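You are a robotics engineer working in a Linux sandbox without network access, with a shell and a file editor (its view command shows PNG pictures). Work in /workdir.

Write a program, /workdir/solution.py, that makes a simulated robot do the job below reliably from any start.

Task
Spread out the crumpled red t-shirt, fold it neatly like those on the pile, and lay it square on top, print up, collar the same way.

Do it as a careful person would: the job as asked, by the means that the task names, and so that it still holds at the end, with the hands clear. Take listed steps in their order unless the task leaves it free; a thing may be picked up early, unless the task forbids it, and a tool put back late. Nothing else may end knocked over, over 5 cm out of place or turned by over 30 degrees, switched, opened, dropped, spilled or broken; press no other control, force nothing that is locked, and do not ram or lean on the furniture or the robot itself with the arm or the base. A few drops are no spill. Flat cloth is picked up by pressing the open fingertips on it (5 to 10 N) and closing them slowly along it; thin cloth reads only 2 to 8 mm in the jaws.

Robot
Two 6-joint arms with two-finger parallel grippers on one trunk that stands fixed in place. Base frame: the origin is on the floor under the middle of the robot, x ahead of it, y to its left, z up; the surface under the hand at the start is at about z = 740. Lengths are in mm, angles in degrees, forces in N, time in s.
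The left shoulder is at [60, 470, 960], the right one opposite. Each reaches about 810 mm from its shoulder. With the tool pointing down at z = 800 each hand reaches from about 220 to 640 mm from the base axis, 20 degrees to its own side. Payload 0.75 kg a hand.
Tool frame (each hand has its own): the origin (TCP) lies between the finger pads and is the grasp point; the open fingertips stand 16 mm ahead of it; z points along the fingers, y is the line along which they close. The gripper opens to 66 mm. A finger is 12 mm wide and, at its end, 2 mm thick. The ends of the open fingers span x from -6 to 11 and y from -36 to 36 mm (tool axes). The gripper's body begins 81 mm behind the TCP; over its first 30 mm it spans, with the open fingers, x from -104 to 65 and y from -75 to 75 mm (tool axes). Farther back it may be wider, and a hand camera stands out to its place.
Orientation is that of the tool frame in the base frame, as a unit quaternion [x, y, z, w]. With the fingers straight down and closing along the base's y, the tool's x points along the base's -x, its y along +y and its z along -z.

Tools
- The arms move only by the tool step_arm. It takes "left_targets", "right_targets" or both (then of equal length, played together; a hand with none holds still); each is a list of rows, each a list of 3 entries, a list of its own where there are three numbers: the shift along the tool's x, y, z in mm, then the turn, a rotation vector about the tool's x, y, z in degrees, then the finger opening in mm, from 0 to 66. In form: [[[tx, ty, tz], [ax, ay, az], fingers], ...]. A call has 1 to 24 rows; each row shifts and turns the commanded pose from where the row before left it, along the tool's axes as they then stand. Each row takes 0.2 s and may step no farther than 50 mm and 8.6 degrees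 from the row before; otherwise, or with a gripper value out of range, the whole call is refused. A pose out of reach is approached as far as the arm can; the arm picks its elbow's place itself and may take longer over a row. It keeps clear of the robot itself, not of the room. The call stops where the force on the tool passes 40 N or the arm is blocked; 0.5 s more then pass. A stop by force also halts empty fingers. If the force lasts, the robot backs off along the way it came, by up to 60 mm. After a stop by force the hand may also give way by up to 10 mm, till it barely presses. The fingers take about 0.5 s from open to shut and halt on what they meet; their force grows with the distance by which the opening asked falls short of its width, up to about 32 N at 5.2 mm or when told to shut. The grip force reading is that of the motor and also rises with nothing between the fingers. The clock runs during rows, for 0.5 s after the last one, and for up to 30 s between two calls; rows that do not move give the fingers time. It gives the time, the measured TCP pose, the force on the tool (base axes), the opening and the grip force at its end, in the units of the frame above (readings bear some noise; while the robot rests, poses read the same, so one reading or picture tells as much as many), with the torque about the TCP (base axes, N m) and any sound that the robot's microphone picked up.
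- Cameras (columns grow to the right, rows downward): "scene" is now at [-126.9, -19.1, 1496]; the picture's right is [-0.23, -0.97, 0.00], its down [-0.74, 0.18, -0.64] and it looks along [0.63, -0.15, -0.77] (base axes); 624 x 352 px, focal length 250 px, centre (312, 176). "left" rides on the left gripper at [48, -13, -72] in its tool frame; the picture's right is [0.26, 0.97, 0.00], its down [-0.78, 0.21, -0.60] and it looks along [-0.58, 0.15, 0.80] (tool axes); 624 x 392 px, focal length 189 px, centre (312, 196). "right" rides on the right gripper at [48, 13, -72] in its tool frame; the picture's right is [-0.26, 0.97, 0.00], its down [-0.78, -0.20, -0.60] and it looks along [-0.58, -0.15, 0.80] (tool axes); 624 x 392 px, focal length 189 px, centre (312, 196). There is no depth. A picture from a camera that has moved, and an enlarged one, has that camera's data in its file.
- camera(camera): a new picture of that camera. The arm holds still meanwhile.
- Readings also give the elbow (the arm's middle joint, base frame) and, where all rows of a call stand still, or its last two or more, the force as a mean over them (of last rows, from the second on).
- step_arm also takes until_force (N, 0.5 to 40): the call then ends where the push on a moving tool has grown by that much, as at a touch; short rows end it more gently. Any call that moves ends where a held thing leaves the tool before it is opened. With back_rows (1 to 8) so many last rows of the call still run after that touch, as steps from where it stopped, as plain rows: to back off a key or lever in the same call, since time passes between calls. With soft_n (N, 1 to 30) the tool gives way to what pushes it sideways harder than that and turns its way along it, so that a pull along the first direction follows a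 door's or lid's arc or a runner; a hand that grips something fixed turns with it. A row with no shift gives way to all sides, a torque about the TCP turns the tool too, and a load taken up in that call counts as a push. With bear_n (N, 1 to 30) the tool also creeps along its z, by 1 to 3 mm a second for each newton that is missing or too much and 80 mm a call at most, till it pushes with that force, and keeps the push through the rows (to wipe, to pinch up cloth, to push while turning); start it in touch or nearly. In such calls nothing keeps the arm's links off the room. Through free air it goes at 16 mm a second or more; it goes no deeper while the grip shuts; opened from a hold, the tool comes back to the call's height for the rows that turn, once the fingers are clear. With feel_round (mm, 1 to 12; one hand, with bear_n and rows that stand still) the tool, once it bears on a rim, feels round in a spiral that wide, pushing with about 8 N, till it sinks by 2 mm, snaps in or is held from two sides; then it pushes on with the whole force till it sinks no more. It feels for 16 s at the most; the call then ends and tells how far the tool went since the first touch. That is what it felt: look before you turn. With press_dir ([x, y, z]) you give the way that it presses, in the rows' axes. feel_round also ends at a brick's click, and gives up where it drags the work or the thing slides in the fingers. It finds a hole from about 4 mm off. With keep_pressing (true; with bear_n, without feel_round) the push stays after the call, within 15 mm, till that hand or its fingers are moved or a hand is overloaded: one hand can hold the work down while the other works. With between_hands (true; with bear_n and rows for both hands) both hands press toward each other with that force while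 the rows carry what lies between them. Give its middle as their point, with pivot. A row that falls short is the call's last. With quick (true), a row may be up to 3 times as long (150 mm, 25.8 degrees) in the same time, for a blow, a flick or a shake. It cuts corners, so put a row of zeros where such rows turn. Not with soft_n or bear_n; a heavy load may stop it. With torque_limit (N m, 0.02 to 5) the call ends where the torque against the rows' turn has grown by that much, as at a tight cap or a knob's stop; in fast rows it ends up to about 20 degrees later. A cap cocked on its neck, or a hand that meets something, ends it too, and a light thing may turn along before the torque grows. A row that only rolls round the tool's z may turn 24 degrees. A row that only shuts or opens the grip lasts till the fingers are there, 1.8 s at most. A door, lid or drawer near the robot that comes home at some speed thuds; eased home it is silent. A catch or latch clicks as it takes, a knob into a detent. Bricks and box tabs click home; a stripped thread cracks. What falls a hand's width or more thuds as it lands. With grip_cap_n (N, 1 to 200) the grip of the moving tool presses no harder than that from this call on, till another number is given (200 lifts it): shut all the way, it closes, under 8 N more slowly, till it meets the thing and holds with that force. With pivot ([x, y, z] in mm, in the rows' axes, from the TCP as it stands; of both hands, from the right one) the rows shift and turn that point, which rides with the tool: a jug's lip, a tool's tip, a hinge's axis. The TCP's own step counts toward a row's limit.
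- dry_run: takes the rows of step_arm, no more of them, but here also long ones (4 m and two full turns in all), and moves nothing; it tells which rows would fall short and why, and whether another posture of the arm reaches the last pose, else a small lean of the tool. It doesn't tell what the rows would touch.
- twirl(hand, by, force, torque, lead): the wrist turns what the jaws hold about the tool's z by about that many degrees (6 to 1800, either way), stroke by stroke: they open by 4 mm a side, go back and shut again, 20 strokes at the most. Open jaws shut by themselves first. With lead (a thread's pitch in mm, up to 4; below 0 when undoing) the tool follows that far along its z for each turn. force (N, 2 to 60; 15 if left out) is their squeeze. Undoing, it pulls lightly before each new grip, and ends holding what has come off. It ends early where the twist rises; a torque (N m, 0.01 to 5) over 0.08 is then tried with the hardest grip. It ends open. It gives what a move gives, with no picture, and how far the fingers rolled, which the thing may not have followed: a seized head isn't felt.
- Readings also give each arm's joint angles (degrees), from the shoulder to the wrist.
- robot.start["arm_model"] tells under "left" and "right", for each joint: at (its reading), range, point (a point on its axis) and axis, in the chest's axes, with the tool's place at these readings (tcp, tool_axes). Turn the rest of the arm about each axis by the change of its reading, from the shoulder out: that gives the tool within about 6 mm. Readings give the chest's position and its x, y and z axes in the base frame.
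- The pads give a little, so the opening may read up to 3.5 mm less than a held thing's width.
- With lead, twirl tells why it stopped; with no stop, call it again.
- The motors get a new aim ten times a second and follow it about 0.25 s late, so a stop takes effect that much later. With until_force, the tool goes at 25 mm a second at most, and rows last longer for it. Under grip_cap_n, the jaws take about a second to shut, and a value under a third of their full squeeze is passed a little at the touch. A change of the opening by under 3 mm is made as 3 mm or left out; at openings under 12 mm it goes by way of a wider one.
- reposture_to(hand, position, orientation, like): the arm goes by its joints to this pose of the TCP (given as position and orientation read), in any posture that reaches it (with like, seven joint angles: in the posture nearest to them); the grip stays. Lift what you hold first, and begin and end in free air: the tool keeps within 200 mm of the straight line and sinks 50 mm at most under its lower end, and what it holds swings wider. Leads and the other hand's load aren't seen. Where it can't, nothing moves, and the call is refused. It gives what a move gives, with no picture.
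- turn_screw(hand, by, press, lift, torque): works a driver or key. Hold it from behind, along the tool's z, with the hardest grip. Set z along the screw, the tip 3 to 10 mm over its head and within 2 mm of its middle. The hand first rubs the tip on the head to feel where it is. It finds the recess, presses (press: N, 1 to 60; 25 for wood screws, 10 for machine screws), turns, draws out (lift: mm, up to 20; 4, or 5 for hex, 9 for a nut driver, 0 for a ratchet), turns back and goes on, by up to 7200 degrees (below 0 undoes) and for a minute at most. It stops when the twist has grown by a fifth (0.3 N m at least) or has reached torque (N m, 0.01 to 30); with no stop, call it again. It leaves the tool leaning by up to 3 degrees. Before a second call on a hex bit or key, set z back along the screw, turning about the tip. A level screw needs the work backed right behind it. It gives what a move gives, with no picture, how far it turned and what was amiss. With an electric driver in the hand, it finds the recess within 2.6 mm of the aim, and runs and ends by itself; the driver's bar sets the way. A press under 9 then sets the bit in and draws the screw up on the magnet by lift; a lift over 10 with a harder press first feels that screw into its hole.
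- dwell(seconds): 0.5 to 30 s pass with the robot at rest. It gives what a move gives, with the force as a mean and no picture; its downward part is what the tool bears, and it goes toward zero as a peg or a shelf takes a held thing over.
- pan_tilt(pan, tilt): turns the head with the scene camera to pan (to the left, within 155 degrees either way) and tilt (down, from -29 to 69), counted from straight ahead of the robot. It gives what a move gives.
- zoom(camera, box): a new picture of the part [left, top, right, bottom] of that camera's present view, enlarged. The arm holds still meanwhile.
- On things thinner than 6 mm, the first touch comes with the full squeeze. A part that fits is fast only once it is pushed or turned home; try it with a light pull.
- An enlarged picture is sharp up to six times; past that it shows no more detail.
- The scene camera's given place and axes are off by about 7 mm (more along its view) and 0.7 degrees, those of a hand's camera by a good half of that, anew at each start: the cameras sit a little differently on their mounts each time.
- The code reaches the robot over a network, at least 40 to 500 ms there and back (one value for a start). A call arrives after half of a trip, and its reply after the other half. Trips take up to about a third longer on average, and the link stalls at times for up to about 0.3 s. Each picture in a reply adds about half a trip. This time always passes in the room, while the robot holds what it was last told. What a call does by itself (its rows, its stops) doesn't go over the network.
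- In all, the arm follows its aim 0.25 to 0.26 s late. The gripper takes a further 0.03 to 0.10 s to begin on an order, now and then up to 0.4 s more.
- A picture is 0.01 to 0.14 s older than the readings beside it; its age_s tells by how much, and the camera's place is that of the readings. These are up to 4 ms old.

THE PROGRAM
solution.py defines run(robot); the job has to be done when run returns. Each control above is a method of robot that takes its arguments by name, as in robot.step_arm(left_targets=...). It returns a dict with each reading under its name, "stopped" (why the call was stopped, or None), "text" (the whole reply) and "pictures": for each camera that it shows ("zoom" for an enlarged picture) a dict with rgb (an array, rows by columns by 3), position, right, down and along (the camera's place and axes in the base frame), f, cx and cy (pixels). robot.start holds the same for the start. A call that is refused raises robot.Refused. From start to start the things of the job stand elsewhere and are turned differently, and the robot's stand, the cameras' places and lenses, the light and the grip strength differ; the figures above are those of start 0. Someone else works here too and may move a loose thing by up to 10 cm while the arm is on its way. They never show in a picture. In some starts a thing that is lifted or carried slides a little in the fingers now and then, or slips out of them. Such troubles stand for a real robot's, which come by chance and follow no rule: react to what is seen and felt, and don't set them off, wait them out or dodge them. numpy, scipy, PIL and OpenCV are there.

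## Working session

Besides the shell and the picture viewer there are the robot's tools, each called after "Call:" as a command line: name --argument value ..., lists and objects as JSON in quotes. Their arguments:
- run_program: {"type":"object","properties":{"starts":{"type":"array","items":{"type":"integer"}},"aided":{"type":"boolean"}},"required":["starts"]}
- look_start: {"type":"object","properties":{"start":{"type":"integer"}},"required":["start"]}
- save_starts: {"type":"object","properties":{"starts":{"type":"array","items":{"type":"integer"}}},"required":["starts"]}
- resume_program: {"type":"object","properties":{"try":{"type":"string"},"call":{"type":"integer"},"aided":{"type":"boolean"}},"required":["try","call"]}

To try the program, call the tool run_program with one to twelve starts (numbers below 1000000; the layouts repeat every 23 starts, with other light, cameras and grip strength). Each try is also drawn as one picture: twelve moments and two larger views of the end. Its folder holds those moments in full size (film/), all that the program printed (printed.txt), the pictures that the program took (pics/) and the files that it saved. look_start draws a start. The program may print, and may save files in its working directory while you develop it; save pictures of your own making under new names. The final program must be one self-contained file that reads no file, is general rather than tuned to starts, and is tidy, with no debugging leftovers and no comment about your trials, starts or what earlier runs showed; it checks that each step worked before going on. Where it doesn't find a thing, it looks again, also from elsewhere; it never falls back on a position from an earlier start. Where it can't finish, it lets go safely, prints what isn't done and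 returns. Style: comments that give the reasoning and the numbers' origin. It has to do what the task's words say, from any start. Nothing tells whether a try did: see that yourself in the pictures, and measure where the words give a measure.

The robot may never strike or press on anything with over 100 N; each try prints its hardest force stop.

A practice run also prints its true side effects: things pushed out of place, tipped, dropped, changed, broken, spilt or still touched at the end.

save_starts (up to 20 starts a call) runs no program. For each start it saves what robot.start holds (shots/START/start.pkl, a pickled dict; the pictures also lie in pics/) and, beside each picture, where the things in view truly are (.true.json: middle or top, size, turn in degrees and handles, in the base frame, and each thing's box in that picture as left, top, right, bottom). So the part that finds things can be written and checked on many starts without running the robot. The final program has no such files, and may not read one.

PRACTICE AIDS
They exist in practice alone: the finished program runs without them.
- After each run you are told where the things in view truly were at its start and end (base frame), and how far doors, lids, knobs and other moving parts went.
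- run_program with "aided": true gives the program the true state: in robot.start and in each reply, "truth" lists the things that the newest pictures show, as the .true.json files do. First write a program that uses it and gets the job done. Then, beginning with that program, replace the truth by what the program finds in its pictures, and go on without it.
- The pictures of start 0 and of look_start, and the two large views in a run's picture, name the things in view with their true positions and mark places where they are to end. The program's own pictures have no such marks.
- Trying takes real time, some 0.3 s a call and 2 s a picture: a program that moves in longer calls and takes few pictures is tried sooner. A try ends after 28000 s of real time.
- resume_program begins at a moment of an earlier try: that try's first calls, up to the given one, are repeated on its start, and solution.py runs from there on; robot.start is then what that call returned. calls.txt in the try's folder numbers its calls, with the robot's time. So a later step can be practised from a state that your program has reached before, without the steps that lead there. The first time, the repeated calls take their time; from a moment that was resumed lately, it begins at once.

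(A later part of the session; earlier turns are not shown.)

```bash
cd /workdir; sed -n 1,420p src/c_job.py
```

```text
# ---------------------------------------------------------------- looking and handling

WORK_BOX = [200, -270, TABLE], [740, 380, TABLE + 20]
PILE_BOX = [190, -560, TABLE], [640, -110, PILE_TOP + 30]
WHOLE_BOX = [190, -560, TABLE], [790, 520, PILE_TOP]


class Worker:
    """The robot's eye and hands, and what it can do with cloth."""

    def __init__(self, robot):
        self.robot, self.arms = robot, Arms(robot)
        self.fix = Rot.identity()
        self.view = None

    def turn_head(self, pan=0, tilt=45):
        self.robot.pan_tilt(pan=pan, tilt=tilt)
        self.view = Picture(self.robot.camera(camera='scene')['pictures']['scene'])

    def zoom(self, low, high):
        """An enlarged picture of the box between two corners."""
        pixels = self.view.project(np.array(np.meshgrid(*zip(low, high))).reshape(3, -1).T)
        size = vec(self.view.rgb.shape[1::-1])
        box = vec(np.clip(pixels.min(0), 0, size - 20), np.clip(pixels.max(0), 20, size))
        return Picture(self.robot.zoom(camera='scene', box=box.astype(int).tolist())['pictures']['zoom'], self.fix)

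    def search(self, what, find, box):
        """What find makes of a picture of the box; failing that, of the whole table with the head turned about."""
        found = find(self.zoom(*box))
        if found is None:
            for pan, tilt in ((0, 45), (-25, 52), (25, 52), (0, 62)):
                self.turn_head(pan, tilt)
                found = find(self.zoom(*WHOLE_BOX))
                if found is not None:
                    break
            self.turn_head()
        if found is None:
            raise Setback('%s is not in sight' % what)
        return found

    def find_shirt(self, height=TABLE + 4, box=WORK_BOX):
        def find(picture):
            sight = Sight(picture, height)
            return sight if area(sight.mask) > 0.1 * FLAT_AREA and not sight.cut_off else None

        return self.search('the red shirt', find, box)

    def glance(self, height=TABLE + 4, box=WORK_BOX):
        """As much of the shirt as shows past the hands."""
        sight = Sight(self.zoom(*box), height)
        if not sight.mask.any():
            raise Setback('the red shirt is hidden')
        return sight

    def calibrate(self):
        """Make the scene camera and the hands agree, by showing it the shut fingertips from the side."""
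        arms = self.arms
        box = [250, -230, TABLE], [640, 230, TABLE + 100]
        empty = self.zoom(*box)
        shown = []
        for x in (310, 560, 400, 480):
            arms.move(*({hand: Goal(vec(x, 80 * SIDE[hand], z), attitude(-80 * SIDE[hand], 42), 0) for hand in HANDS}
                        for z in (870, 835)))
            picture = self.zoom(*box)
            for hand in HANDS:
                pixel = find_fingertip(picture, empty, arms.tip(hand), arms.rot(hand))
                if pixel is not None:
                    shown.append((hand, arms.tip(hand) - picture.place, picture.ray(pixel)))
            if all(sum(whose == hand for whose, _, _ in shown) >= 2 for hand in HANDS):
                break
        if {whose for whose, _, _ in shown} == set(HANDS):
            # What the hands have in common is the camera's error; their own errors change with the posture.
            self.fix = Rot.align_vectors([sum(unit(read) for _, read, _ in shown)], [sum(ray for _, _, ray in shown)])[0]
        LOG('calibrated', len(shown), self.fix.as_rotvec(degrees=True).round(2))  #DEV
        self.step_aside()

    def step_aside(self, *hands):
        """Up and apart first: hands that lean toward each other would meet if they were set upright there."""
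        tips = {hand: self.arms.asked[hand].tip for hand in hands or HANDS}
        self.arms.move({hand: Goal(tip + [0, 0, np.clip(830 - tip[2], 0, 90)]) for hand, tip in tips.items()},
                       {hand: Goal(vec(tip[0], tip[1] + 60 * SIDE[hand], max(tip[2], 890))) for hand, tip in tips.items()},
                       {hand: self.arms.aside(hand) for hand in tips})

    def pinch(self, goals, sight, gap=36, thick=3, sweeps=None, least=0.45):
        """Pinch the cloth at each hand's goal; a hand that gets less than least tries again, wider and further in.

        With sweeps, each hand moves so far toward the other while its fingers shut.
        """
        arms = self.arms
        if any(goal is None for goal in goals.values()):
            raise Spoilt('a hand does not reach the place to pinch')
        for attempt in range(3):
            arms.move({hand: Goal(goal.tip + [0, 0, 100], goal.rot, gap) for hand, goal in goals.items()},
                      {hand: Goal(goal.tip + [0, 0, 45 + (gap > 60) * 15]) for hand, goal in goals.items()}, insist=True)
            if attempt == 0 and self.glance(sight.height).lies_beside(sight):
                raise Setback('the shirt has been moved')
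            self.press_and_shut(goals, gap, thick, sweeps or dict.fromkeys(goals, 0))
            goals = {hand: goal for hand, goal in goals.items() if arms.gap(hand) < (least if attempt < 2 else 0.45)}
            if not goals:
                return
            if sweeps:
                sweeps = {hand: sweeps[hand] + 7 for hand in goals}
            else:
                goals = {hand: goal._replace(tip=goal.tip + vec(9 * sight.inward(goal.tip[:2]), 0)) for hand, goal in goals.items()}
            gap = min(gap + 8, 66)
            arms.move({hand: Goal(arms.asked[hand].tip + [0, 0, 14], gap=gap) for hand in goals})
        raise Setback('the fingers get no hold of the cloth')

    def press_and_shut(self, goals, gap, thick, sweeps):
        """Press the open fingertips with about 7 N on cloth so thick, and shut them."""
        arms = self.arms
        # Of jaws that lean sideways one finger touches first, and the hand has to sink by as much while they shut.
        sink = {hand: abs(goal.rot.apply([0, gap / 2, 0])[2]) for hand, goal in goals.items()}
        # The joints' lag stays as it is while the hands go on sinking, and their friction reads as 3 to 5 N from below.
        friction = {hand: max(arms.upward_force(hand), 3) for hand in goals}
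        give = {hand: arms.give(hand) for hand in goals}

        def press(*ways):
            with suppress(Setback):      # at full reach their friction may pass for 40 N; the fingers are on the cloth then
                arms.move(*ways, step=25)

        press({hand: Goal(goal.tip - arms.lag(hand) + [0, 0, sink[hand] + thick - 3 * give[hand]]) for hand, goal in goals.items()})
        for _ in range(6):
            push = {hand: arms.upward_force(hand) - friction[hand] for hand in goals}
            deeper = {hand: arms.asked[hand].tip - [0, 0, np.clip((7 - push[hand]) * give[hand] + 2 * (push[hand] < 2), -8, 12)]
                      for hand in goals}
            if min(push.values()) > 2.5:
                break
            press({hand: Goal(tip) for hand, tip in deeper.items()})
        shut = {hand: Goal(gap=0) for hand in goals}
        press({hand: Goal(tip) for hand, tip in deeper.items()},
              {hand: Goal(tip - [0, sweeps[hand] * SIDE[hand], sink[hand] + 1], gap=0) for hand, tip in deeper.items()}, shut)
        for _ in range(2):       # the jaws begin late at times, and creep through a thick bunch
            if not all(arms.has_shut(hand) and arms.asked[hand].gap == 0 for hand in goals):
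                press(shut)

    def carry(self, *ways, step=45):
        self.arms.move(*ways, step=step, insist=True)    # nothing is in the way of a carry, so a stop is a false alarm
        for hand in ways[-1]:
            if not self.arms.holds(hand):
                raise Setback('the cloth has slipped from the %s hand' % hand)

    def steer(self, *ways, step=35):
        """Carry through the ways one by one, each time allowing for the lag that the one before ended with."""
        for way in ways:
            self.carry({hand: goal._replace(tip=goal.tip - np.clip(self.arms.lag(hand), -25, 25)) for hand, goal in way.items()},
                       step=step)

    def turn_over(self, hand, begin, end, rise, drop):
        """Carry a pinch from one point to another along an arc that rises by so much and ends drop above the table."""
        angles = np.linspace(0, np.pi, 7)[1:]
        self.carry(*({hand: Goal(vec(begin + part * (end - begin), TABLE + height), self.arms.asked[hand].rot)}
                     for part, height in zip((1 - np.cos(angles)) / 2, rise * np.sin(angles) + drop * angles / np.pi)), step=35)

    def let_go(self, *hands):
        self.arms.move({hand: Goal(gap=30) for hand in hands})
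        self.step_aside(*hands)

    def wipe_off(self, wipes, gap=24, rise=0):
        """Let go on the move: the cloth's end stands upright in the jaws, and the trailing finger lays it flat."""
        tips = {hand: self.arms.asked[hand].tip for hand in wipes}
        try:
            self.arms.move(*({hand: Goal(tips[hand] + vec(part * wipes[hand], part * rise + up), gap=gap) for hand in wipes}
                             for part, up in ((0.05, 0), (0.2, 0), (0.55, 0), (1, 0), (1.1, 40))))
        except Setback:          # a wipe that the other arm cuts short does no harm
            self.arms.move({hand: Goal(gap=gap) for hand in wipes})
        self.step_aside(*wipes)


def pair(x, y, z, span, square=False):
    """Both hands abreast in the air, span apart; if square, closing along x and leaning straight ahead."""
    def goal(hand, ahead):
        tip = [ahead, y + SIDE[hand] * span / 2, z]
        return in_air(hand, tip, -90 * SIDE[hand], toward=0) if square else in_air(hand, tip)

    reached = min(goal(hand, x).tip[0] for hand in HANDS)
    return {hand: goal(hand, reached) for hand in HANDS}


def facing(frame, span, v, z, yaw):
    """Both hands side by side over a frame that heads away from the robot, each turned by yaw toward the other."""
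    return {hand: in_air(hand, vec(frame.place(SIDE[hand] * span / 2, v), z), frame.heading - yaw * SIDE[hand],
                         lean=22, toward=frame.heading - 0.8 * yaw * SIDE[hand]) for hand in HANDS}


def astride(frame, us, v, z, slack=0):
    """Both hands at their u and this v of such a frame, but nearer each other by slack, closing across it.

    Leaning apart keeps their 150 mm rails clear and the outer fingers low. Any more, the right rail would meet the pile.
    """
    return {hand: Goal(vec(frame.place(us[hand] - SIDE[hand] * slack / 2, v), z), attitude(frame.heading, lean, frame.heading + toward))
            for hand, lean, toward in ((LEFT, 35, -55), (RIGHT, 29, 50))}


# ---------------------------------------------------------------- the job

GRIP_U, GRIP_V = 146, 372            # where the shoulders are pinched: by the seams, 18 mm inside their edge
LENGTH = 415                         # from the hem to the shoulders, where these are folded
FOLD = 86                            # the side folds' distance from the middle line; they end up some 5 mm wider
MIDDLE = 38                          # y of the work: both arms reach well there, and the pile can come near
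DOUBT = 4                            # what a measure from a picture may be off by; no reason to begin anew
PATIENCE = 1300                      # seconds after which the job is given up: five times what it takes
ROOM = PILE_SIZE[0] / 2 + 12 + SLEEVE_TIP[0]     # from the pile's middle to that of a spread shirt beside it


class Job(Worker):
    def __init__(self, robot):
        super().__init__(robot)
        self.home = self.pile = None     # the pile's frame where it belongs, and where it was last seen
        self.near = self.middle = 0      # where the table begins in x, and the y along which the work is done
        self.flat = None                 # the sight of the shirt when it lay spread out
        self.line = None                 # its frame: from the middle of its hem toward the robot
        self.gathered = []               # where the fingers have left the cloth in a bunch, which only looks like a corner
        self.hem_half = None             # the outline of the packet's lower half, in the packet's frame
        self.laid = False                # whether the shirt has been put on the pile
        self.riding = None               # its frame there, as last seen
        self.restarts = 0

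    def demand(self, met, what):
        """Begin anew if the shirt is not as it should be; after two new beginnings, make the best of it."""
        LOG('demand', what, met)  #DEV
        if not met and self.restarts < 2:
            raise Spoilt(what)

    def prepare(self):
        self.turn_head()
        self.step_aside()
        self.calibrate()
        self.near = find_near_edge(self.find_shirt())
        self.home = self.look_at_pile()
        LOG('pile', self.pile.origin, self.pile.heading, 'near', self.near); dump(self)  #DEV

    # ------------------------------------------------------------ the pile

    def look_at_pile(self, pushed=False):
        before = self.pile
        if self.laid:
            packet = self.look_on_pile()[1]      # the shirt hides the pile and rides on it
            self.pile, self.riding = self.pile.carried(self.riding, packet), packet
        else:
            self.pile = self.search('the pile', find_pile, PILE_BOX)
        if before and not pushed and np.linalg.norm(self.pile.origin - before.origin) > 40:
            # Someone else has moved it, so its place has moved too.
            self.home = Frame(self.home.origin + self.pile.origin - before.origin, self.home.heading)
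        LOG('pile at', self.pile.origin.round(), round(self.pile.heading))  #DEV
        return self.pile

    def push_pile(self, across, along, heading):
        """Shift the pile so far and turn it to a heading: both open fingers push on a side of its bottom shirt."""
        arms, pile, sign = self.arms, self.pile, np.sign(across)

        def at(part, clear, z):
            frame = Frame(pile.place(part * across, part * along), pile.heading + part * wrap(heading - pile.heading))
            # On the line of the push through the pile's middle, so that it does not turn away.
            point = frame.place(-sign * (NEAT_SIZE[0] / 2 + clear), -along / abs(across) * NEAT_SIZE[0] / 2)
            point[0] = max(point[0], 280)        # clear of the robot's plate
            # Leaning keeps the gripper's body off the pile; much more, and a tip that touches the table would jam.
            return {RIGHT: Goal(vec(point, z), attitude(frame.heading + 90 * sign, 18), 66)}

        # That shirt is only 21 thick, so the tips feel for the table, and their height is kept from stretch to stretch.
        arms.move(at(0, 45, 900), at(0, 40, TABLE + 60), at(0, 26, TABLE + 22))
        arms.feel_down(RIGHT, 32)
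        z = min(arms.tip(RIGHT)[2], TABLE + 9) + 5
        LOG('touch', arms.tip(RIGHT).round(), arms.upward_force(RIGHT), arms.reading['stopped'] and arms.reading['stopped'][:18])  #DEV
        arms.move(at(0, 22, z + 4), at(0, 4, z + 4), step=16)
        for part in np.linspace(0, 1, int(abs(across) / 40) + 2)[1:]:
            LOG('pushed', arms.tip(RIGHT).round(), arms.lag(RIGHT).round(), arms.upward_force(RIGHT))  #DEV
            z += 3 * (arms.upward_force(RIGHT) > 6)
            arms.move(at(part, 0, z - np.clip(arms.lag(RIGHT)[2], -8, 0)), step=16)
        LOG('pushed', arms.tip(RIGHT).round(), arms.lag(RIGHT).round(), arms.upward_force(RIGHT))  #DEV
        arms.move(at(1, 26, z + 14), at(1, 45, z + 40), at(1, 50, 900), {RIGHT: arms.aside(RIGHT)})

    def move_pile(self, goal, slack_across, slack_along=np.inf):
        """Push the pile till it is near a frame. Pushes go across it, slanting by up to 30 degrees."""
        slant = np.tan(np.radians(30))
        for _ in range(4):
            if (abs(goal.local(self.pile.origin)) < [slack_across, slack_along]).all() and abs(wrap(goal.heading - self.pile.heading)) < 20:
                return
            across, along = self.pile.local(goal.origin)
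            if abs(along) > slack_along + slant * abs(across):       # a zigzag: out to the right, and back
                across = min(across, max((across - abs(along) / slant) / 2 - 10, -80))
            across += np.copysign(5, across)         # the fingers trail by as much
            try:
                self.push_pile(across, np.clip(along, -slant * abs(across), slant * abs(across)), goal.heading)
            except Setback:
                self.step_aside(RIGHT)
            self.look_at_pile(pushed=True)

    def bring_pile(self, y):
        """Bring the pile to this y, and toward x = 400 if it stands farther out, where the left hand barely reaches."""
        self.move_pile(Frame([min(self.pile.origin[0], 400), y], 0), 16)

    def take_off_pile(self):
        """If the shirt has come to lie on the pile, lift it straight off and put it on the table."""
        sight = self.find_shirt(PILE_TOP + 12, WHOLE_BOX)
        above = PLAN[(sight.depth > 14) & (abs(self.pile.local(PLAN)) < PILE_SIZE / 2 - 15).all(2)]
        if len(above):
            point = above[np.argmax(self.pile.local(above) @ [-1, 1])]
            self.pinch({RIGHT: Goal(vec(point, PILE_TOP), attitude(0))}, sight, thick=12)
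            self.carry({RIGHT: in_air(RIGHT, vec(self.pile.origin, PILE_TOP + 470))})
        self.laid, self.riding = False, None
        if len(above):
            self.set_down()

    def make_room(self):
        """The pile has to stand a sleeve's length to the right of where the work is done."""
        self.look_at_pile()
        if self.pile.origin[1] > MIDDLE + 14 - ROOM:
            self.bring_pile(min(self.home.origin[1], MIDDLE - ROOM))
        self.middle = max(self.pile.origin[1] + ROOM, MIDDLE)

    # ------------------------------------------------------------ spreading out

    def spread_out(self):
        """Work on the shirt till it lies flat and print down, with its collar toward the robot.

        Whatever trails when the shirt is laid down comes to lie flat, and gives the holds for the next lay.
        """
        self.take_off_pile()
        self.make_room()
        lays = 0                         # by the shoulders, since the last by a diagonal
        for _ in range(9):
            sight = self.find_shirt()
            whole, straight = self.judge_spread(sight)
            if whole and straight:
                self.flat = sight
                return
            seams = sight.find_seams()
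            LOG('spread', seams and {h: p.round() for h, p in seams.items()}, 'area', round(area(sight.mask) / FLAT_AREA, 2), 'print', area(sight.printed))  #DEV
            # Shoulders that have rolled under only get worse when they are pinched again.
            spread = lays > 0 or area(sight.mask) > 0.8 * FLAT_AREA
            try:
                if (seams and area(sight.printed) < 600 and (whole or not spread) and lays < 2
                        and all(self.shoulder_goals(sight, seams).values())):
                    lays += 1
                    self.lay_by_shoulders(sight, seams, whole)
                else:
                    lays = 0
                    self.shake_out(sight, *self.best_hold(sight, seams, spread))
            except Setback:
                # If one hand still has the shirt in the air, that hold is as good a beginning as any.
                holding = [hand for hand in self.aloft() if self.arms.holds(hand)]
                if len(holding) != 1:
                    raise
                LOG('SETBACK in spread, going on with', holding)  #DEV
                lays = 0
                self.let_go(OTHER[holding[0]])
                self.lay_by_diagonal(holding[0])
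        raise Setback('the shirt does not come to lie flat')

    def judge_spread(self, sight):
        """Whether the shirt shows all its length and width, and whether it lies straight; notes its middle line."""
        if area(sight.mask) < 0.86 * FLAT_AREA or area(sight.printed) > 600:
            return False, False
        body, neck = sight.find_body(), sight.find_neck()
        low, high = sight.sides(body, (40, 70, 100)), sight.sides(body, (160, 180, 200))
        up = unit(neck.mean(0) - low.mean(0))
        line = self.line = Frame(sight.edge(low.mean(0), -up), bearing(up))
        u, v = line.local(outline(sight.mask)).T
        # Length, width at the hem and at the chest, and the shorter sleeve: 435, 315, 315 and 255 at best.
        shown = v.max(), np.linalg.norm(low[0] - low[1]), np.linalg.norm(high[0] - high[1]), min(u.max(), -u.min())
        # Out of its place, turned, bent at the chest, and twisted at the neck.
        amiss = (line.place(0, 200)[1] - self.middle, wrap(line.heading - 180), line.local(high.mean(0))[0],
                 wrap(bearing(neck[0] - neck[1]) + 90 - line.heading))
        LOG('line', line.origin.round(), round(line.heading, 1), 'shown', np.round(shown), 'amiss', np.round(amiss, 1))  #DEV
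        return np.greater(shown, (400, 280, 280, 175)).all(), np.less(np.abs(amiss), (48, 12, 18, 15)).all()

    def best_hold(self, sight, seams, spread):
        """A hand, and the corner of the shirt for it to pinch."""
        if seams and area(sight.printed) > 600:
            # Print up. Taken by a sleeve with the hand from the other side, it comes out the other way round.
            tips = {hand: 1.4 * seams[OTHER[hand]] - 0.4 * seams[hand] for hand in HANDS}
            hand = min(HANDS, key=lambda each: np.linalg.norm(tips[each] - SHOULDER[each][:2]))
            return hand, self.nearest_reached(hand, sight, tips[hand])
        if spread:               # the hem has trailed, so the far left corner is one of its own
            edge = outline(sight.mask)
            return LEFT, self.nearest_reached(LEFT, sight, edge[np.argmax(edge @ [1, 0.8])])
        return self.sharpest_corner(sight)

    def nearest_reached(self, hand, sight, point):
        """The point just inside the shirt's outline that is nearest to this one, of those that the hand reaches."""
        edge = outline(sight.mask)
        for each in edge[np.argsort(np.linalg.norm(edge - point, axis=1))][::4]:
            inside = each + 14 * sight.inward(each)
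            if on_table(hand, inside):
                return inside
        raise Setback('the shirt is out of reach')

    def sharpest_corner(self, sight):
        """A hand and the point for it to pinch: folds are round, so a sharp corner is likely the shirt's own."""
        edge, blunt = sight.corners()
        # The pile hides the table for 60 mm behind it, and the fingers need room beside it.
        free = (abs(self.pile.local(edge) - [0, 25]) > NEAT_SIZE / 2 + [35, 60]).any(1) & (edge[:, 0] > self.near)
        for spot in self.gathered:
            free &= np.linalg.norm(edge - spot, axis=1) > 80
        for hand in HANDS if edge[:, 1].mean() > -130 else HANDS[::-1]:
            for index in np.argsort(blunt + np.linalg.norm(edge - SHOULDER[hand][:2], axis=1) / 8000)[:len(edge) // 2]:
                point = edge[index] + 16 * sight.inward(edge[index])
                if free[index] and on_table(hand, point):
                    return hand, point
        raise Setback('the shirt is out of reach')

    def take_lowest_end(self, hand):
        """Hang the shirt from this hand, lower it sideways so that its lowest end trails, and pinch that with the other.

        Gives whether it hung as long as it does from a corner.
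        """
        side, other = SIDE[hand], OTHER[hand]
        x, y = max(365, self.near + 110), 10 - 85 * side
        top = TABLE + 560                # the diagonal is 520 long, so from here all hangs free
        for lowering in range(2):
            self.carry({hand: in_air(hand, self.arms.tip(hand) + [0, 0, 150])}, {hand: in_air(hand, [x, y, top])})
            # The way is shallow where the end touches down, or it would roll under.
            self.carry(*({hand: in_air(hand, [x, y + side * on, top - down])} for on, down in ((50, 25), (170, 85), (265, 190))))
            sight = self.glance()
            edge, blunt = sight.corners()
            trail = np.where(edge[:, 0] < x + 135, 265 + side * (y - edge[:, 1]), 0)
            LOG('trail', trail.max())  #DEV
```

```bash
cd /workdir; sed -n 420,800p src/c_job.py
```

```text
            LOG('trail', trail.max())  #DEV
            if trail.max() > 135:
                break
            top -= min(195 - trail.max(), 120)       # it hangs shorter, and has to be lowered from further down
        # Of that end a sharp corner is taken, and rather on the far side, where the hanging part is not in the way.
        corner = edge[np.argmax(np.where(trail > trail.max() - 100, trail + 0.6 * edge[:, 0] - 700 * blunt, -np.inf))]
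        self.pinch({other: on_table(other, corner + 19 * sight.inward(corner))}, sight, 40)
        return lowering == 0 and trail.max() > 165

    def shake_out(self, sight, hand, point):
        self.gathered.append(point)
        self.pinch({hand: on_table(hand, point)}, sight)
        self.lay_by_diagonal(hand)

    def lay_by_diagonal(self, hand):
        """Lay the shirt, which this hand holds, out by a diagonal.

        Hung from a corner, its lowest end is the opposite one. Hung from any other point, the lowest end is
        some corner at least, and the hands change over.
        """
        self.gathered.clear()
        for changes_left in (2, 1, 0):
            if self.take_lowest_end(hand) or not changes_left:
                break
            self.carry({hand: in_air(hand, vec(self.arms.tip(hand)[:2], TABLE + 140))})
            self.let_go(hand)
            hand = OTHER[hand]
        y = self.middle + 30
        span = self.stretch(y)
        # The shirt now hangs 300 deep. Laid away from the robot, its neck trails and comes to lie print down.
        self.carry(*(pair(x, y, TABLE + up, span) for x, up in ((325, 365), (355, 335), (580, 85), (620, 25))))
        self.gathered += [self.arms.tip(each)[:2] for each in HANDS]
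        self.let_go(*HANDS)

    def stretch(self, y):
        """Raise both hands and part them till the cloth between them is nearly straight; gives their distance."""
        x = 520
        span = np.linalg.norm(self.arms.tip(LEFT) - self.arms.tip(RIGHT))
        self.carry(pair(450, y, 1090, span - 20), pair(x, y, 1140, span))
        zs, ys = np.meshgrid(np.arange(1220, 700, -CELL), np.arange(-300, 420, CELL), indexing='ij')
        for _ in range(2):
            upright = self.zoom([x, -250, TABLE], [x, 380, 1200]).sample(np.dstack([np.full_like(ys, x), ys, zs]))
            mask = largest(opened(is_red(upright), 1))
            between = (abs(ys[0] - y) < span / 8) & mask.any(0)
            if not between.any():
                raise Setback('the shirt is not seen hanging')
            sag = np.mean([self.arms.tip(hand)[2] for hand in HANDS]) - np.median(zs[mask.argmax(0), 0][between])
            slack = 8 * max(sag, 0) ** 2 / (3 * span)     # a parabola's length beyond its chord
            LOG('span', span, 'sag', sag, 'slack', slack)  #DEV
            if slack < 12 or span >= 490:
                break
            span = min(span + 0.9 * slack, 490)
            self.carry(pair(x, y, 1140, span))
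        return span

    @staticmethod
    def shoulder_goals(sight, seams):
        """Each hand's goal at a shoulder, closing along the shirt."""
        up = bearing(seams[LEFT] - seams[RIGHT]) + 90
        return {hand: on_table(hand, sight.within(seams[hand] + (GRIP_V - SEAM[1]) * direction(up), 15), up + 90 * SIDE[hand])
                for hand in HANDS}

    def lay_by_shoulders(self, sight, seams, flat):
        """Hang the shirt from its shoulders and lay it toward the robot, so that the hem trails flat."""
        goals = self.shoulder_goals(sight, seams)
        self.pinch(goals, sight, 34)
        self.gathered.clear()
        span = np.linalg.norm(goals[LEFT].tip - goals[RIGHT].tip) + 12 if flat else 2 * GRIP_U + 8
        for hand in HANDS:
            # A shoulder alone is under 7.5 thick; else a ridge has been caught too, and those end short of the neck.
            if self.arms.thickness(hand) > 8:
                LOG('thick hold', hand)  #DEV
                self.arms.move({hand: Goal(self.arms.asked[hand].tip + [0, 0, 6], gap=34)})
                goals[hand] = self.shoulder_goals(sight, {**seams, hand: sight.walk(seams[hand], 24 * SIDE[hand])})[hand]
                self.pinch({hand: goals[hand]}, sight, 30)
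                span -= 14
        end = max(self.near + 50, 304)       # the collar stands 55 beyond the pinches and has to land on the table

        def at(ahead, up, lean=0):
            hands = pair(end + ahead, self.middle, TABLE + up, span, square=True)
            return {hand: goal._replace(rot=attitude(-90 * SIDE[hand], lean, 180)) if lean else goal for hand, goal in hands.items()}

        self.carry({hand: Goal(goal.tip + [20, 0, 120]) for hand, goal in goals.items()}, at(150, GRIP_V + 52))
        SNAP(self, (400, -250, 740), (500, 380, 1200))  #DEV
        # Turning back without a pause swings the hem out behind, so that it does not roll under as it lands.
        # At the end the fingers point at the robot, which holds the collar up till it is let go.
        self.carry(at(GRIP_V, GRIP_V + 24), at(GRIP_V - 50, GRIP_V - 41), at(150, 135, 5), at(60, 50, 25), at(20, 24, 32), at(0, 15, 32))
        SNAP(self, *WORK_BOX)  #DEV
        self.let_go(*HANDS)

    # ------------------------------------------------------------ folding

    def look_at_spread(self):
        sight = self.find_shirt()
        if sight.lies_beside(self.flat):
            raise Spoilt('the spread shirt has been moved')
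        return sight

    def turn_corners(self):
        """Turn the hem's corners over. If they lay flat, folding the sleeves would drag them into pleats."""
        line = self.line
        for _ in range(3):
            sight, paths = self.look_at_spread(), {}
            for hand in HANDS:
                sign = -SIDE[hand]       # the line heads for the robot, so the left hand's side is that of negative u
                width = sign * line.local(sight.edge(line.place(0, 42), sign * line.axes[0]))[0]
                if width > 132:
                    # The end is the pinch's mirror image, less the 35 mm that the jaws gather. It lies a little
                    # toward the collar, which leaves the side seam the slack that the sleeve will take up.
                    paths[hand] = [self.reached_along(hand, line, sign * u, v) for u, v in ((width - 14, 32), (2 * FOLD + 35 - 141, 42))]
            LOG('corners', {h: line.local(np.array(p)).round().tolist() for h, p in paths.items()})  #DEV
            if not paths:
                return
            self.pinch({hand: on_table(hand, path[0], line.heading + 180) for hand, path in paths.items()}, sight, 34)
            for hand, path in paths.items():     # in turns, as the hands' rails would meet over the middle
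                self.turn_over(hand, *path, 42, 14)
                self.wipe_off({hand: 28 * SIDE[hand] * line.axes[0]})
        raise Spoilt('the corners of the hem do not stay turned over')

    @staticmethod
    def reached_along(hand, line, u, v):
        """The place at u and v of the middle line's frame, moved toward the robot as far as the hand's reach asks."""
        places = line.place(u, v + np.arange(0, 80, 4))
        return next((place for place in places if on_table(hand, place)), places[-1])

    def fold_sleeves(self):
        for hand in HANDS:
            self.fold_sleeve(hand)

    def fold_sleeve(self, hand):
        """Carry the sleeve's tip across the back till its shoulder is folded at FOLD; the side comes along."""
        sight, line, sign = self.look_at_spread(), self.line, -SIDE[hand]
        outward = sign * line.axes[0]
        edge = line.local(outline(sight.mask)) * [sign, 1]
        u, v = edge[np.argmax(edge @ [1, 0.15])] - [20, 3]
        if u < 140:              # folded already, before a setback
            return
        begin = line.place(sign * u, v)
        self.pinch({hand: on_table(hand, begin, line.heading + 180)}, sight, 40)
        if v > 280:              # a sleeve that has merely swung about its seam straightens half way as it is carried
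            straight = SEAM + unit(SLEEVE_TIP - SEAM) * min(np.hypot(u - SEAM[0], v - SEAM[1]), 116) - [10, 9]
            u, v = (vec(u, v) + straight) / 2
        # The tip's mirror image, less the 25 mm that the jaws gather and 15 more, since a fold cannot be let out
        # again; 12 toward the collar keeps the side straight.
        end = line.place(sign * (2 * FOLD + 40 - u), v + 12)
        lowest = 17 if hand == LEFT else 23      # any lower, the fingers drag the layers beneath along
        # Flatter than a half circle, so that the flap never gets taut and pulls at the rest.
        self.turn_over(hand, begin, end, 0.34 * np.linalg.norm(end - begin), lowest + 20)
        sight = self.glance(TABLE + 8)
        across, shoulder = (sign * line.local(sight.sides(line, range(330, 385, 10)))[:, 0])[::-sign]
        armpit = max(sign * line.local(sight.edge(line.place(0, v), outward))[0] for v in range(215, 265, 10))
        if armpit < shoulder - 35:       # hidden by the arm
            armpit = shoulder
        # The first fold pulls the whole shirt 4 mm its way; the second has to give the right width.
        wanted = FOLD - 4 if hand == LEFT else across + 2 * FOLD
        # A fold follows its tip half way. Toward the collar the tip pulls at the armpit, else at the shoulder.
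        excess = np.clip(vec(shoulder, armpit) - wanted, -4, 32)
        shift = -(excess @ [1.2, 0.8]) * outward + np.clip(excess @ [-1.6, 1.6], -28, 12) * line.axes[1]
        LOG('fold at', across, shoulder, armpit, 'shift', (shift @ line.axes.T).round(), 'more', excess @ [1.2, 0.8])  #DEV
        place = self.arms.asked[hand].tip[:2]
        self.carry({hand: Goal(vec(place + 0.75 * shift, TABLE + lowest + 14))},
                   {hand: Goal(vec(place + shift, TABLE + lowest))}, step=25)
        self.wipe_off({hand: -38 * outward})

    def look_at_strip(self):
        """The shirt with its sides folded in, and its outline in the frame of its middle line."""
        sight = self.find_shirt(TABLE + 8)
        top, low = (sight.sides(self.line, vs).mean(0) for vs in ((300, 330, 360), (100, 140, 180)))
        # A hem that flares unevenly feigns a turn of up to 4 degrees.
        turn = wrap(bearing(top - low) - self.line.heading)
        heading = self.line.heading + turn - np.clip(turn, -4, 4)
        self.line = Frame(sight.edge(top - 230 * direction(heading), -direction(heading)), heading)
        edge = self.line.local(outline(sight.mask))
        strip(sight, self.line); LOG('strip', self.line.origin.round(), round(self.line.heading, 1), 'length', edge[:, 1].max().round(), 'top', abs(edge[edge[:, 1] > 200, 0]).max().round(), 'all', abs(edge[:, 0]).max().round())  #DEV
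        if edge[:, 1].max() < 360 or abs(edge[edge[:, 1] > 200, 0]).max() > 125:
            raise Spoilt('the sides are not folded in')
        return sight, edge

    def tuck_sides(self):
        """Where a side between hem and sleeve is still too wide, draw its flap further in."""
        sight, edge = self.look_at_strip()
        for hand, allowed in ((LEFT, 103), (RIGHT, 103), (LEFT, 108), (RIGHT, 108)):
            line, sign, low = self.line, -SIDE[hand], edge[edge[:, 1] < 200]
            width, v = low[np.argmax(sign * low[:, 0])] * [sign, 1]
            LOG('side', hand, width, v)  #DEV
            if width > allowed:
                # The flap may be narrow, so it is taken by its fold and closing along it; that follows after 12 mm.
                path = [self.reached_along(hand, line, sign * u, max(v, 42)) for u in (width - 13, FOLD + 4 - 13 - 12)]
                self.pinch({hand: on_table(hand, path[0], line.heading + 90 * SIDE[hand])}, sight, 30)
                self.turn_over(hand, *path, 30, 14)
                self.wipe_off({hand: vec(0, 0)})
                sight, edge = self.look_at_strip()

    def fold_in_half(self):
        """Bring the shoulders over the hem, and so far beyond it that the packet is as long as those on the pile."""
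        sight, edge = self.look_at_strip()
        self.demand(abs(edge[:, 0]).max() < 118, 'the sides are not folded in neatly')
        line = self.line
        # Pinch 16 mm inside each corner of the shoulders, clear of the stiff neckband.
        points = {hand: sight.edge(side + 16 * SIDE[hand] * line.axes[0], line.axes[1]) - 16 * line.axes[1]
                  for hand, side in zip(HANDS, sight.sides(line, range(335, 375, 8))[::-1])}
        # The fingers close across the corner, and point at the robot so far that the rails clear its plate.
        short = max(max(250, self.near + 12) - min(point[0] for point in points.values()), 0)
        points = {hand: point - short * line.axes[1] for hand, point in points.items()}
        self.pinch({hand: on_table(hand, points[hand], line.heading + 55 * SIDE[hand], 28) for hand in HANDS}, sight, 35, thick=14)
        span = np.linalg.norm(points[LEFT] - points[RIGHT])
        here = Frame((points[LEFT] + points[RIGHT]) / 2, line.heading + 180)
        # The hem has to come to x = 568 for the hands to reach past it; lifting alone draws it in by 30.
        back = np.clip(line.origin[0] - 598, 0, here.origin[0] - 210)
        lifted = Frame(here.place(0, -back), here.heading)
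        self.carry(facing(here, span - 12, -0.3 * back, TABLE + 80, 120), facing(lifted, span - 14, 0, TABLE + 125, 112))
        sight = self.glance(TABLE + 6)
        # What still lies on the table has swung after the hands, and the top half is laid along it.
        far = here.local(line.origin)[1] - back - 30
        there = Frame(sight.sides(here, far - vec(60, 75, 90)).mean(0), here.heading)
        hem = np.mean([there.local(sight.edge(there.place(u, 0), there.axes[1]))[1] for u in (-55, 0, 55)])
        # The top half gets half of what the shoulders pass the hem by; the bend and the hem's sliding along take 10.
        end = hem + 2 * (NEAT_SIZE[1] - 10) - LENGTH - short
        LOG('length', 'back', back, 'hem', there.place(0, hem), 'end', there.place(0, end), 'heading', here.heading, there.heading)  #DEV
        # Lower than 110 the sleeves drag and bunch up; much higher they swing out sideways. The way down is an
        # arc about the fold, since a top half that still slid forward would take the bottom half along.
        for ahead, up, yaw in ((0.75 * (end - there.local(lifted.origin)[1]), 118, 102), (170, 126, 88), (66, 122, 74), (34, 85, 66), (13, 50, 60), (0, 21, 60)):
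            self.steer(facing(there, span - 2, end - ahead, TABLE + up, yaw))
        self.wipe_off({hand: 38 * there.axes[1] + 6 * SIDE[hand] * there.axes[0] for hand in HANDS})
        self.hem_half = self.look_at_packet()[1].local(outline(sight.mask))

    # ------------------------------------------------------------ onto the pile

    def look_at_packet(self):
        sight = self.find_shirt(TABLE + 13)
        packet, size = fit_box(sight.mask, self.line.heading + 180, 3)
        LOG('packet', packet.origin.round(), round(packet.heading, 1), size.round(), 'out', sticks_out(sight.mask, packet, size), 'print', area(sight.printed))  #DEV
        if abs(size - SEEN_SIZE).max() > 55 or area(sight.printed) < 1500:
            raise Spoilt('the shirt is not folded in half')
        self.demand(is_neat(sight.mask, packet, size, DOUBT), 'the packet is not neat')
        return sight, packet, size

    def fetch_pile(self):
        """Slide the pile as near to the packet as leaves room for the right hand between them."""
        _, packet, size = self.look_at_packet()
        self.look_at_pile()
        self.bring_pile(min(packet.origin[1] - size[0] / 2 - 45 - NEAT_SIZE[0] / 2, -215))

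    def lay_on_pile(self):
        """Carry the packet by both sides of its open end, through all layers, and lay it away from the robot."""
        if self.laid:
            return
        sight, packet, size = self.look_at_packet()
        # The hem lies hidden under the shoulders, and the pinches stay 32 short of it.
        u, v = self.hem_half.T
        grip = np.clip(min(v[abs(u - each) < 10].max(initial=0) for each in (-45, 45)) - 32, 0, size[1] / 2 - 45)
        tail = size[1] / 2 + grip
        outermost, tops = (abs(packet.local(sight.sides(packet, at + vec(-6, 0, 6)))[:, 0]) for at in (grip, size[1] / 2 - 30))
        us, sweeps = {}, {}
        for hand, outer, top in zip(HANDS, outermost, tops):
            # The outer finger, 30 from the jaws' middle, lands on the table 8 beside both halves and scoops them up;
            # the jaws meet 28 inside the narrower one.
            narrower = (SIDE[hand] * u)[(abs(v - grip) < 6) & (SIDE[hand] * u > 0)].min(initial=top + 4)
            us[hand] = SIDE[hand] * (outer + 8 - 30)
            sweeps[hand] = np.clip(abs(us[hand]) - max(narrower - 28, 46), 9, 30)
        shape = packet.local(outline(sight.mask))[::2]
        LOG('tail', tail, 'grip', packet.place(0, grip), us, 'tops', tops, 'outer', outermost, 'sweeps', sweeps)  #DEV
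        # All eight layers read over 6 mm; the top half alone, bunched in the jaws, reads up to 5.7.
        self.pinch(astride(packet, us, grip, TABLE), sight, 66, thick=8, sweeps=sweeps, least=5.9)
        us = {hand: packet.local(self.arms.tip(hand)[:2])[0] for hand in HANDS}
        clear = PILE_TOP + tail + 40
        self.carry(*(astride(packet, us, grip - back, z, 8) for back, z in ((10, TABLE + 70), (60, TABLE + 150), (90, clear))), step=30)
        aim = pile = self.pile = find_pile(self.zoom(*PILE_BOX)) or self.pile
        LOG('pile at', self.pile.origin.round(), round(self.pile.heading))  #DEV
        path = (0.97, clear), (0.92, PILE_TOP + tail), (0.45, PILE_TOP + 0.7 * tail), (0.06, PILE_TOP + 50), (0, PILE_TOP + 18)
        # The tail does not lie out fully, so the packet comes out 8 shorter.
        wanted = Frame(pile.place(0, 4), pile.heading)
        # Over so short a span, a few mm of error in the hands turn the packet by several degrees. So its tail is
        # looked at before the hands let go, and if it is off, it is lifted and laid again with a corrected aim.
        for trial in range(3):
            ways = [astride(aim, us, grip - 3 - back * tail, z, 6 * back) for back, z in path]
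            self.steer(*ways, step=30)
            lies = self.glance(PILE_TOP + 12, PILE_BOX).locate(shape[shape[:, 1] < grip - 45], pile) or wanted
            miss = abs(wanted.local(lies.place(*CORNERS.T)) - CORNERS).max()
            LOG('trial', trial, pile.local(lies.origin).round(), round(wrap(lies.heading - pile.heading), 1), 'miss', miss, 'at', [vec(pile.local(self.arms.tip(h)[:2]), self.arms.tip(h)[2] - PILE_TOP).round() for h in HANDS], 'grip', grip)  #DEV
            if miss < 11 + 4 * trial or trial == 2:
                break
            self.carry(*ways[-2::-1], step=30)
            # The tail swings with the hands and overdoes their turn, so that is corrected by two thirds only.
            aim = aim.carried(lies, Frame(wanted.origin, wanted.heading + wrap(lies.heading - wanted.heading) / 3))
        self.laid = True
        self.wipe_off({hand: 40 * SIDE[hand] * pile.axes[0] for hand in HANDS}, 38, rise=7)     # so as not to drag the pile

    def look_on_pile(self):
        sight = self.find_shirt(PILE_TOP + 12, PILE_BOX)
        return sight, *fit_box(sight.mask, self.pile.heading, 3)

    def amiss_on_pile(self, doubt=0):
        """What is wrong with the shirt on the pile by the task's measures, if anything."""
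        sight, packet, size = self.look_on_pile()
        self.riding = self.riding or packet
        u, v = self.pile.local(outline(sight.mask)).T
        far = self.pile.local(packet.place(0, size[1] / 2))[1]
        edges = vec(u.max(), -u.min(), far, -v.min()) - np.repeat(SEEN_SIZE / 2, 2)
        LOG('on pile', self.pile.local(packet.origin).round(), round(wrap(packet.heading - self.pile.heading), 1), size.round(), 'out', sticks_out(sight.mask, packet, size), 'edges', edges.round())  #DEV
        if abs(edges).max() > 25 + doubt or abs(wrap(packet.heading - self.pile.heading)) > 10:
            return 'the shirt does not lie square on the pile'
        if not is_neat(sight.mask, packet, size, doubt):
            return 'the shirt on the pile is not folded neatly'
        return None

    def check_on_pile(self):
        amiss = self.amiss_on_pile(DOUBT)
        self.demand(amiss is None, amiss)

    # ------------------------------------------------------------ the whole

    def aloft(self):
        """The hands that are shut and higher than any fold takes them."""
        return [hand for hand in HANDS if self.arms.asked[hand].gap == 0 and self.arms.tip(hand)[2] > TABLE + 135]

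    def set_down(self):
        """Lower what is still held onto the middle of the table, and clear the hands."""
        arms, holding = self.arms, self.aloft()
        empty = [hand for hand in HANDS if hand not in holding]
        if empty:
            self.let_go(*empty)
        if holding:
            span = np.linalg.norm(arms.tip(LEFT) - arms.tip(RIGHT)) * (len(holding) - 1)
            high = max(TABLE + 250, *(arms.tip(hand)[2] for hand in holding))
            for x, z in ((400, high), (480, TABLE + 200), (self.near + 110, TABLE + 40)):
                tips = {hand: vec(x, self.middle + 30 + SIDE[hand] * span / 2, z) for hand in holding}
                # Two hands stay turned as they are, which keeps them clear of each other.
                arms.move({hand: Goal(tip) if span else in_air(hand, tip) for hand, tip in tips.items()})
            self.let_go(*holding)

    def attempt(self, step):
        """Run a step; after a setback, clear the hands and give the setback."""
        try:
            step()
            return None
        except (Setback, self.robot.Refused) as setback:
            print('%s: %s' % (step.__name__, setback))
            LOG('SETBACK', step.__name__, setback)  #DEV
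            for _ in range(2):
                with suppress(Setback, self.robot.Refused):
                    self.set_down()
                    return setback
            for hand in HANDS:
                self.arms.unwind(hand)
            return setback

    def finish(self):
        """Put the pile back in its place and say how the job stands."""
        amiss = self.amiss_on_pile() if self.laid else 'the shirt is not folded and on the pile'
        if not self.laid:
            with suppress(Setback):
                self.look_at_pile()
        self.move_pile(self.home, 16, 28)
        print('Not done: %s.' % amiss if amiss else 'The shirt lies folded on the pile.')
        if np.linalg.norm(self.pile.origin - self.home.origin) > 50:
            print('Not done: the pile is not back in its place.')

    def do(self):
        steps = [self.prepare, self.spread_out, self.turn_corners, self.fold_sleeves, self.tuck_sides, self.fold_in_half,
                 self.fetch_pile, self.lay_on_pile, self.check_on_pile]
        stage = setbacks = 0
        while stage < len(steps) and setbacks < 10 and self.arms.reading['clock'] < PATIENCE:
            setback = self.attempt(steps[stage])
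            setbacks += setback is not None
            if setback is None:
                stage += 1
            elif isinstance(setback, Spoilt):
                stage, self.restarts = 1, self.restarts + (stage > 1)
        if self.home is None or (self.attempt(self.finish) and self.attempt(self.finish)):
            print('Not done: the job could not be finished.')


def run(robot):
    Job(robot).do()
```

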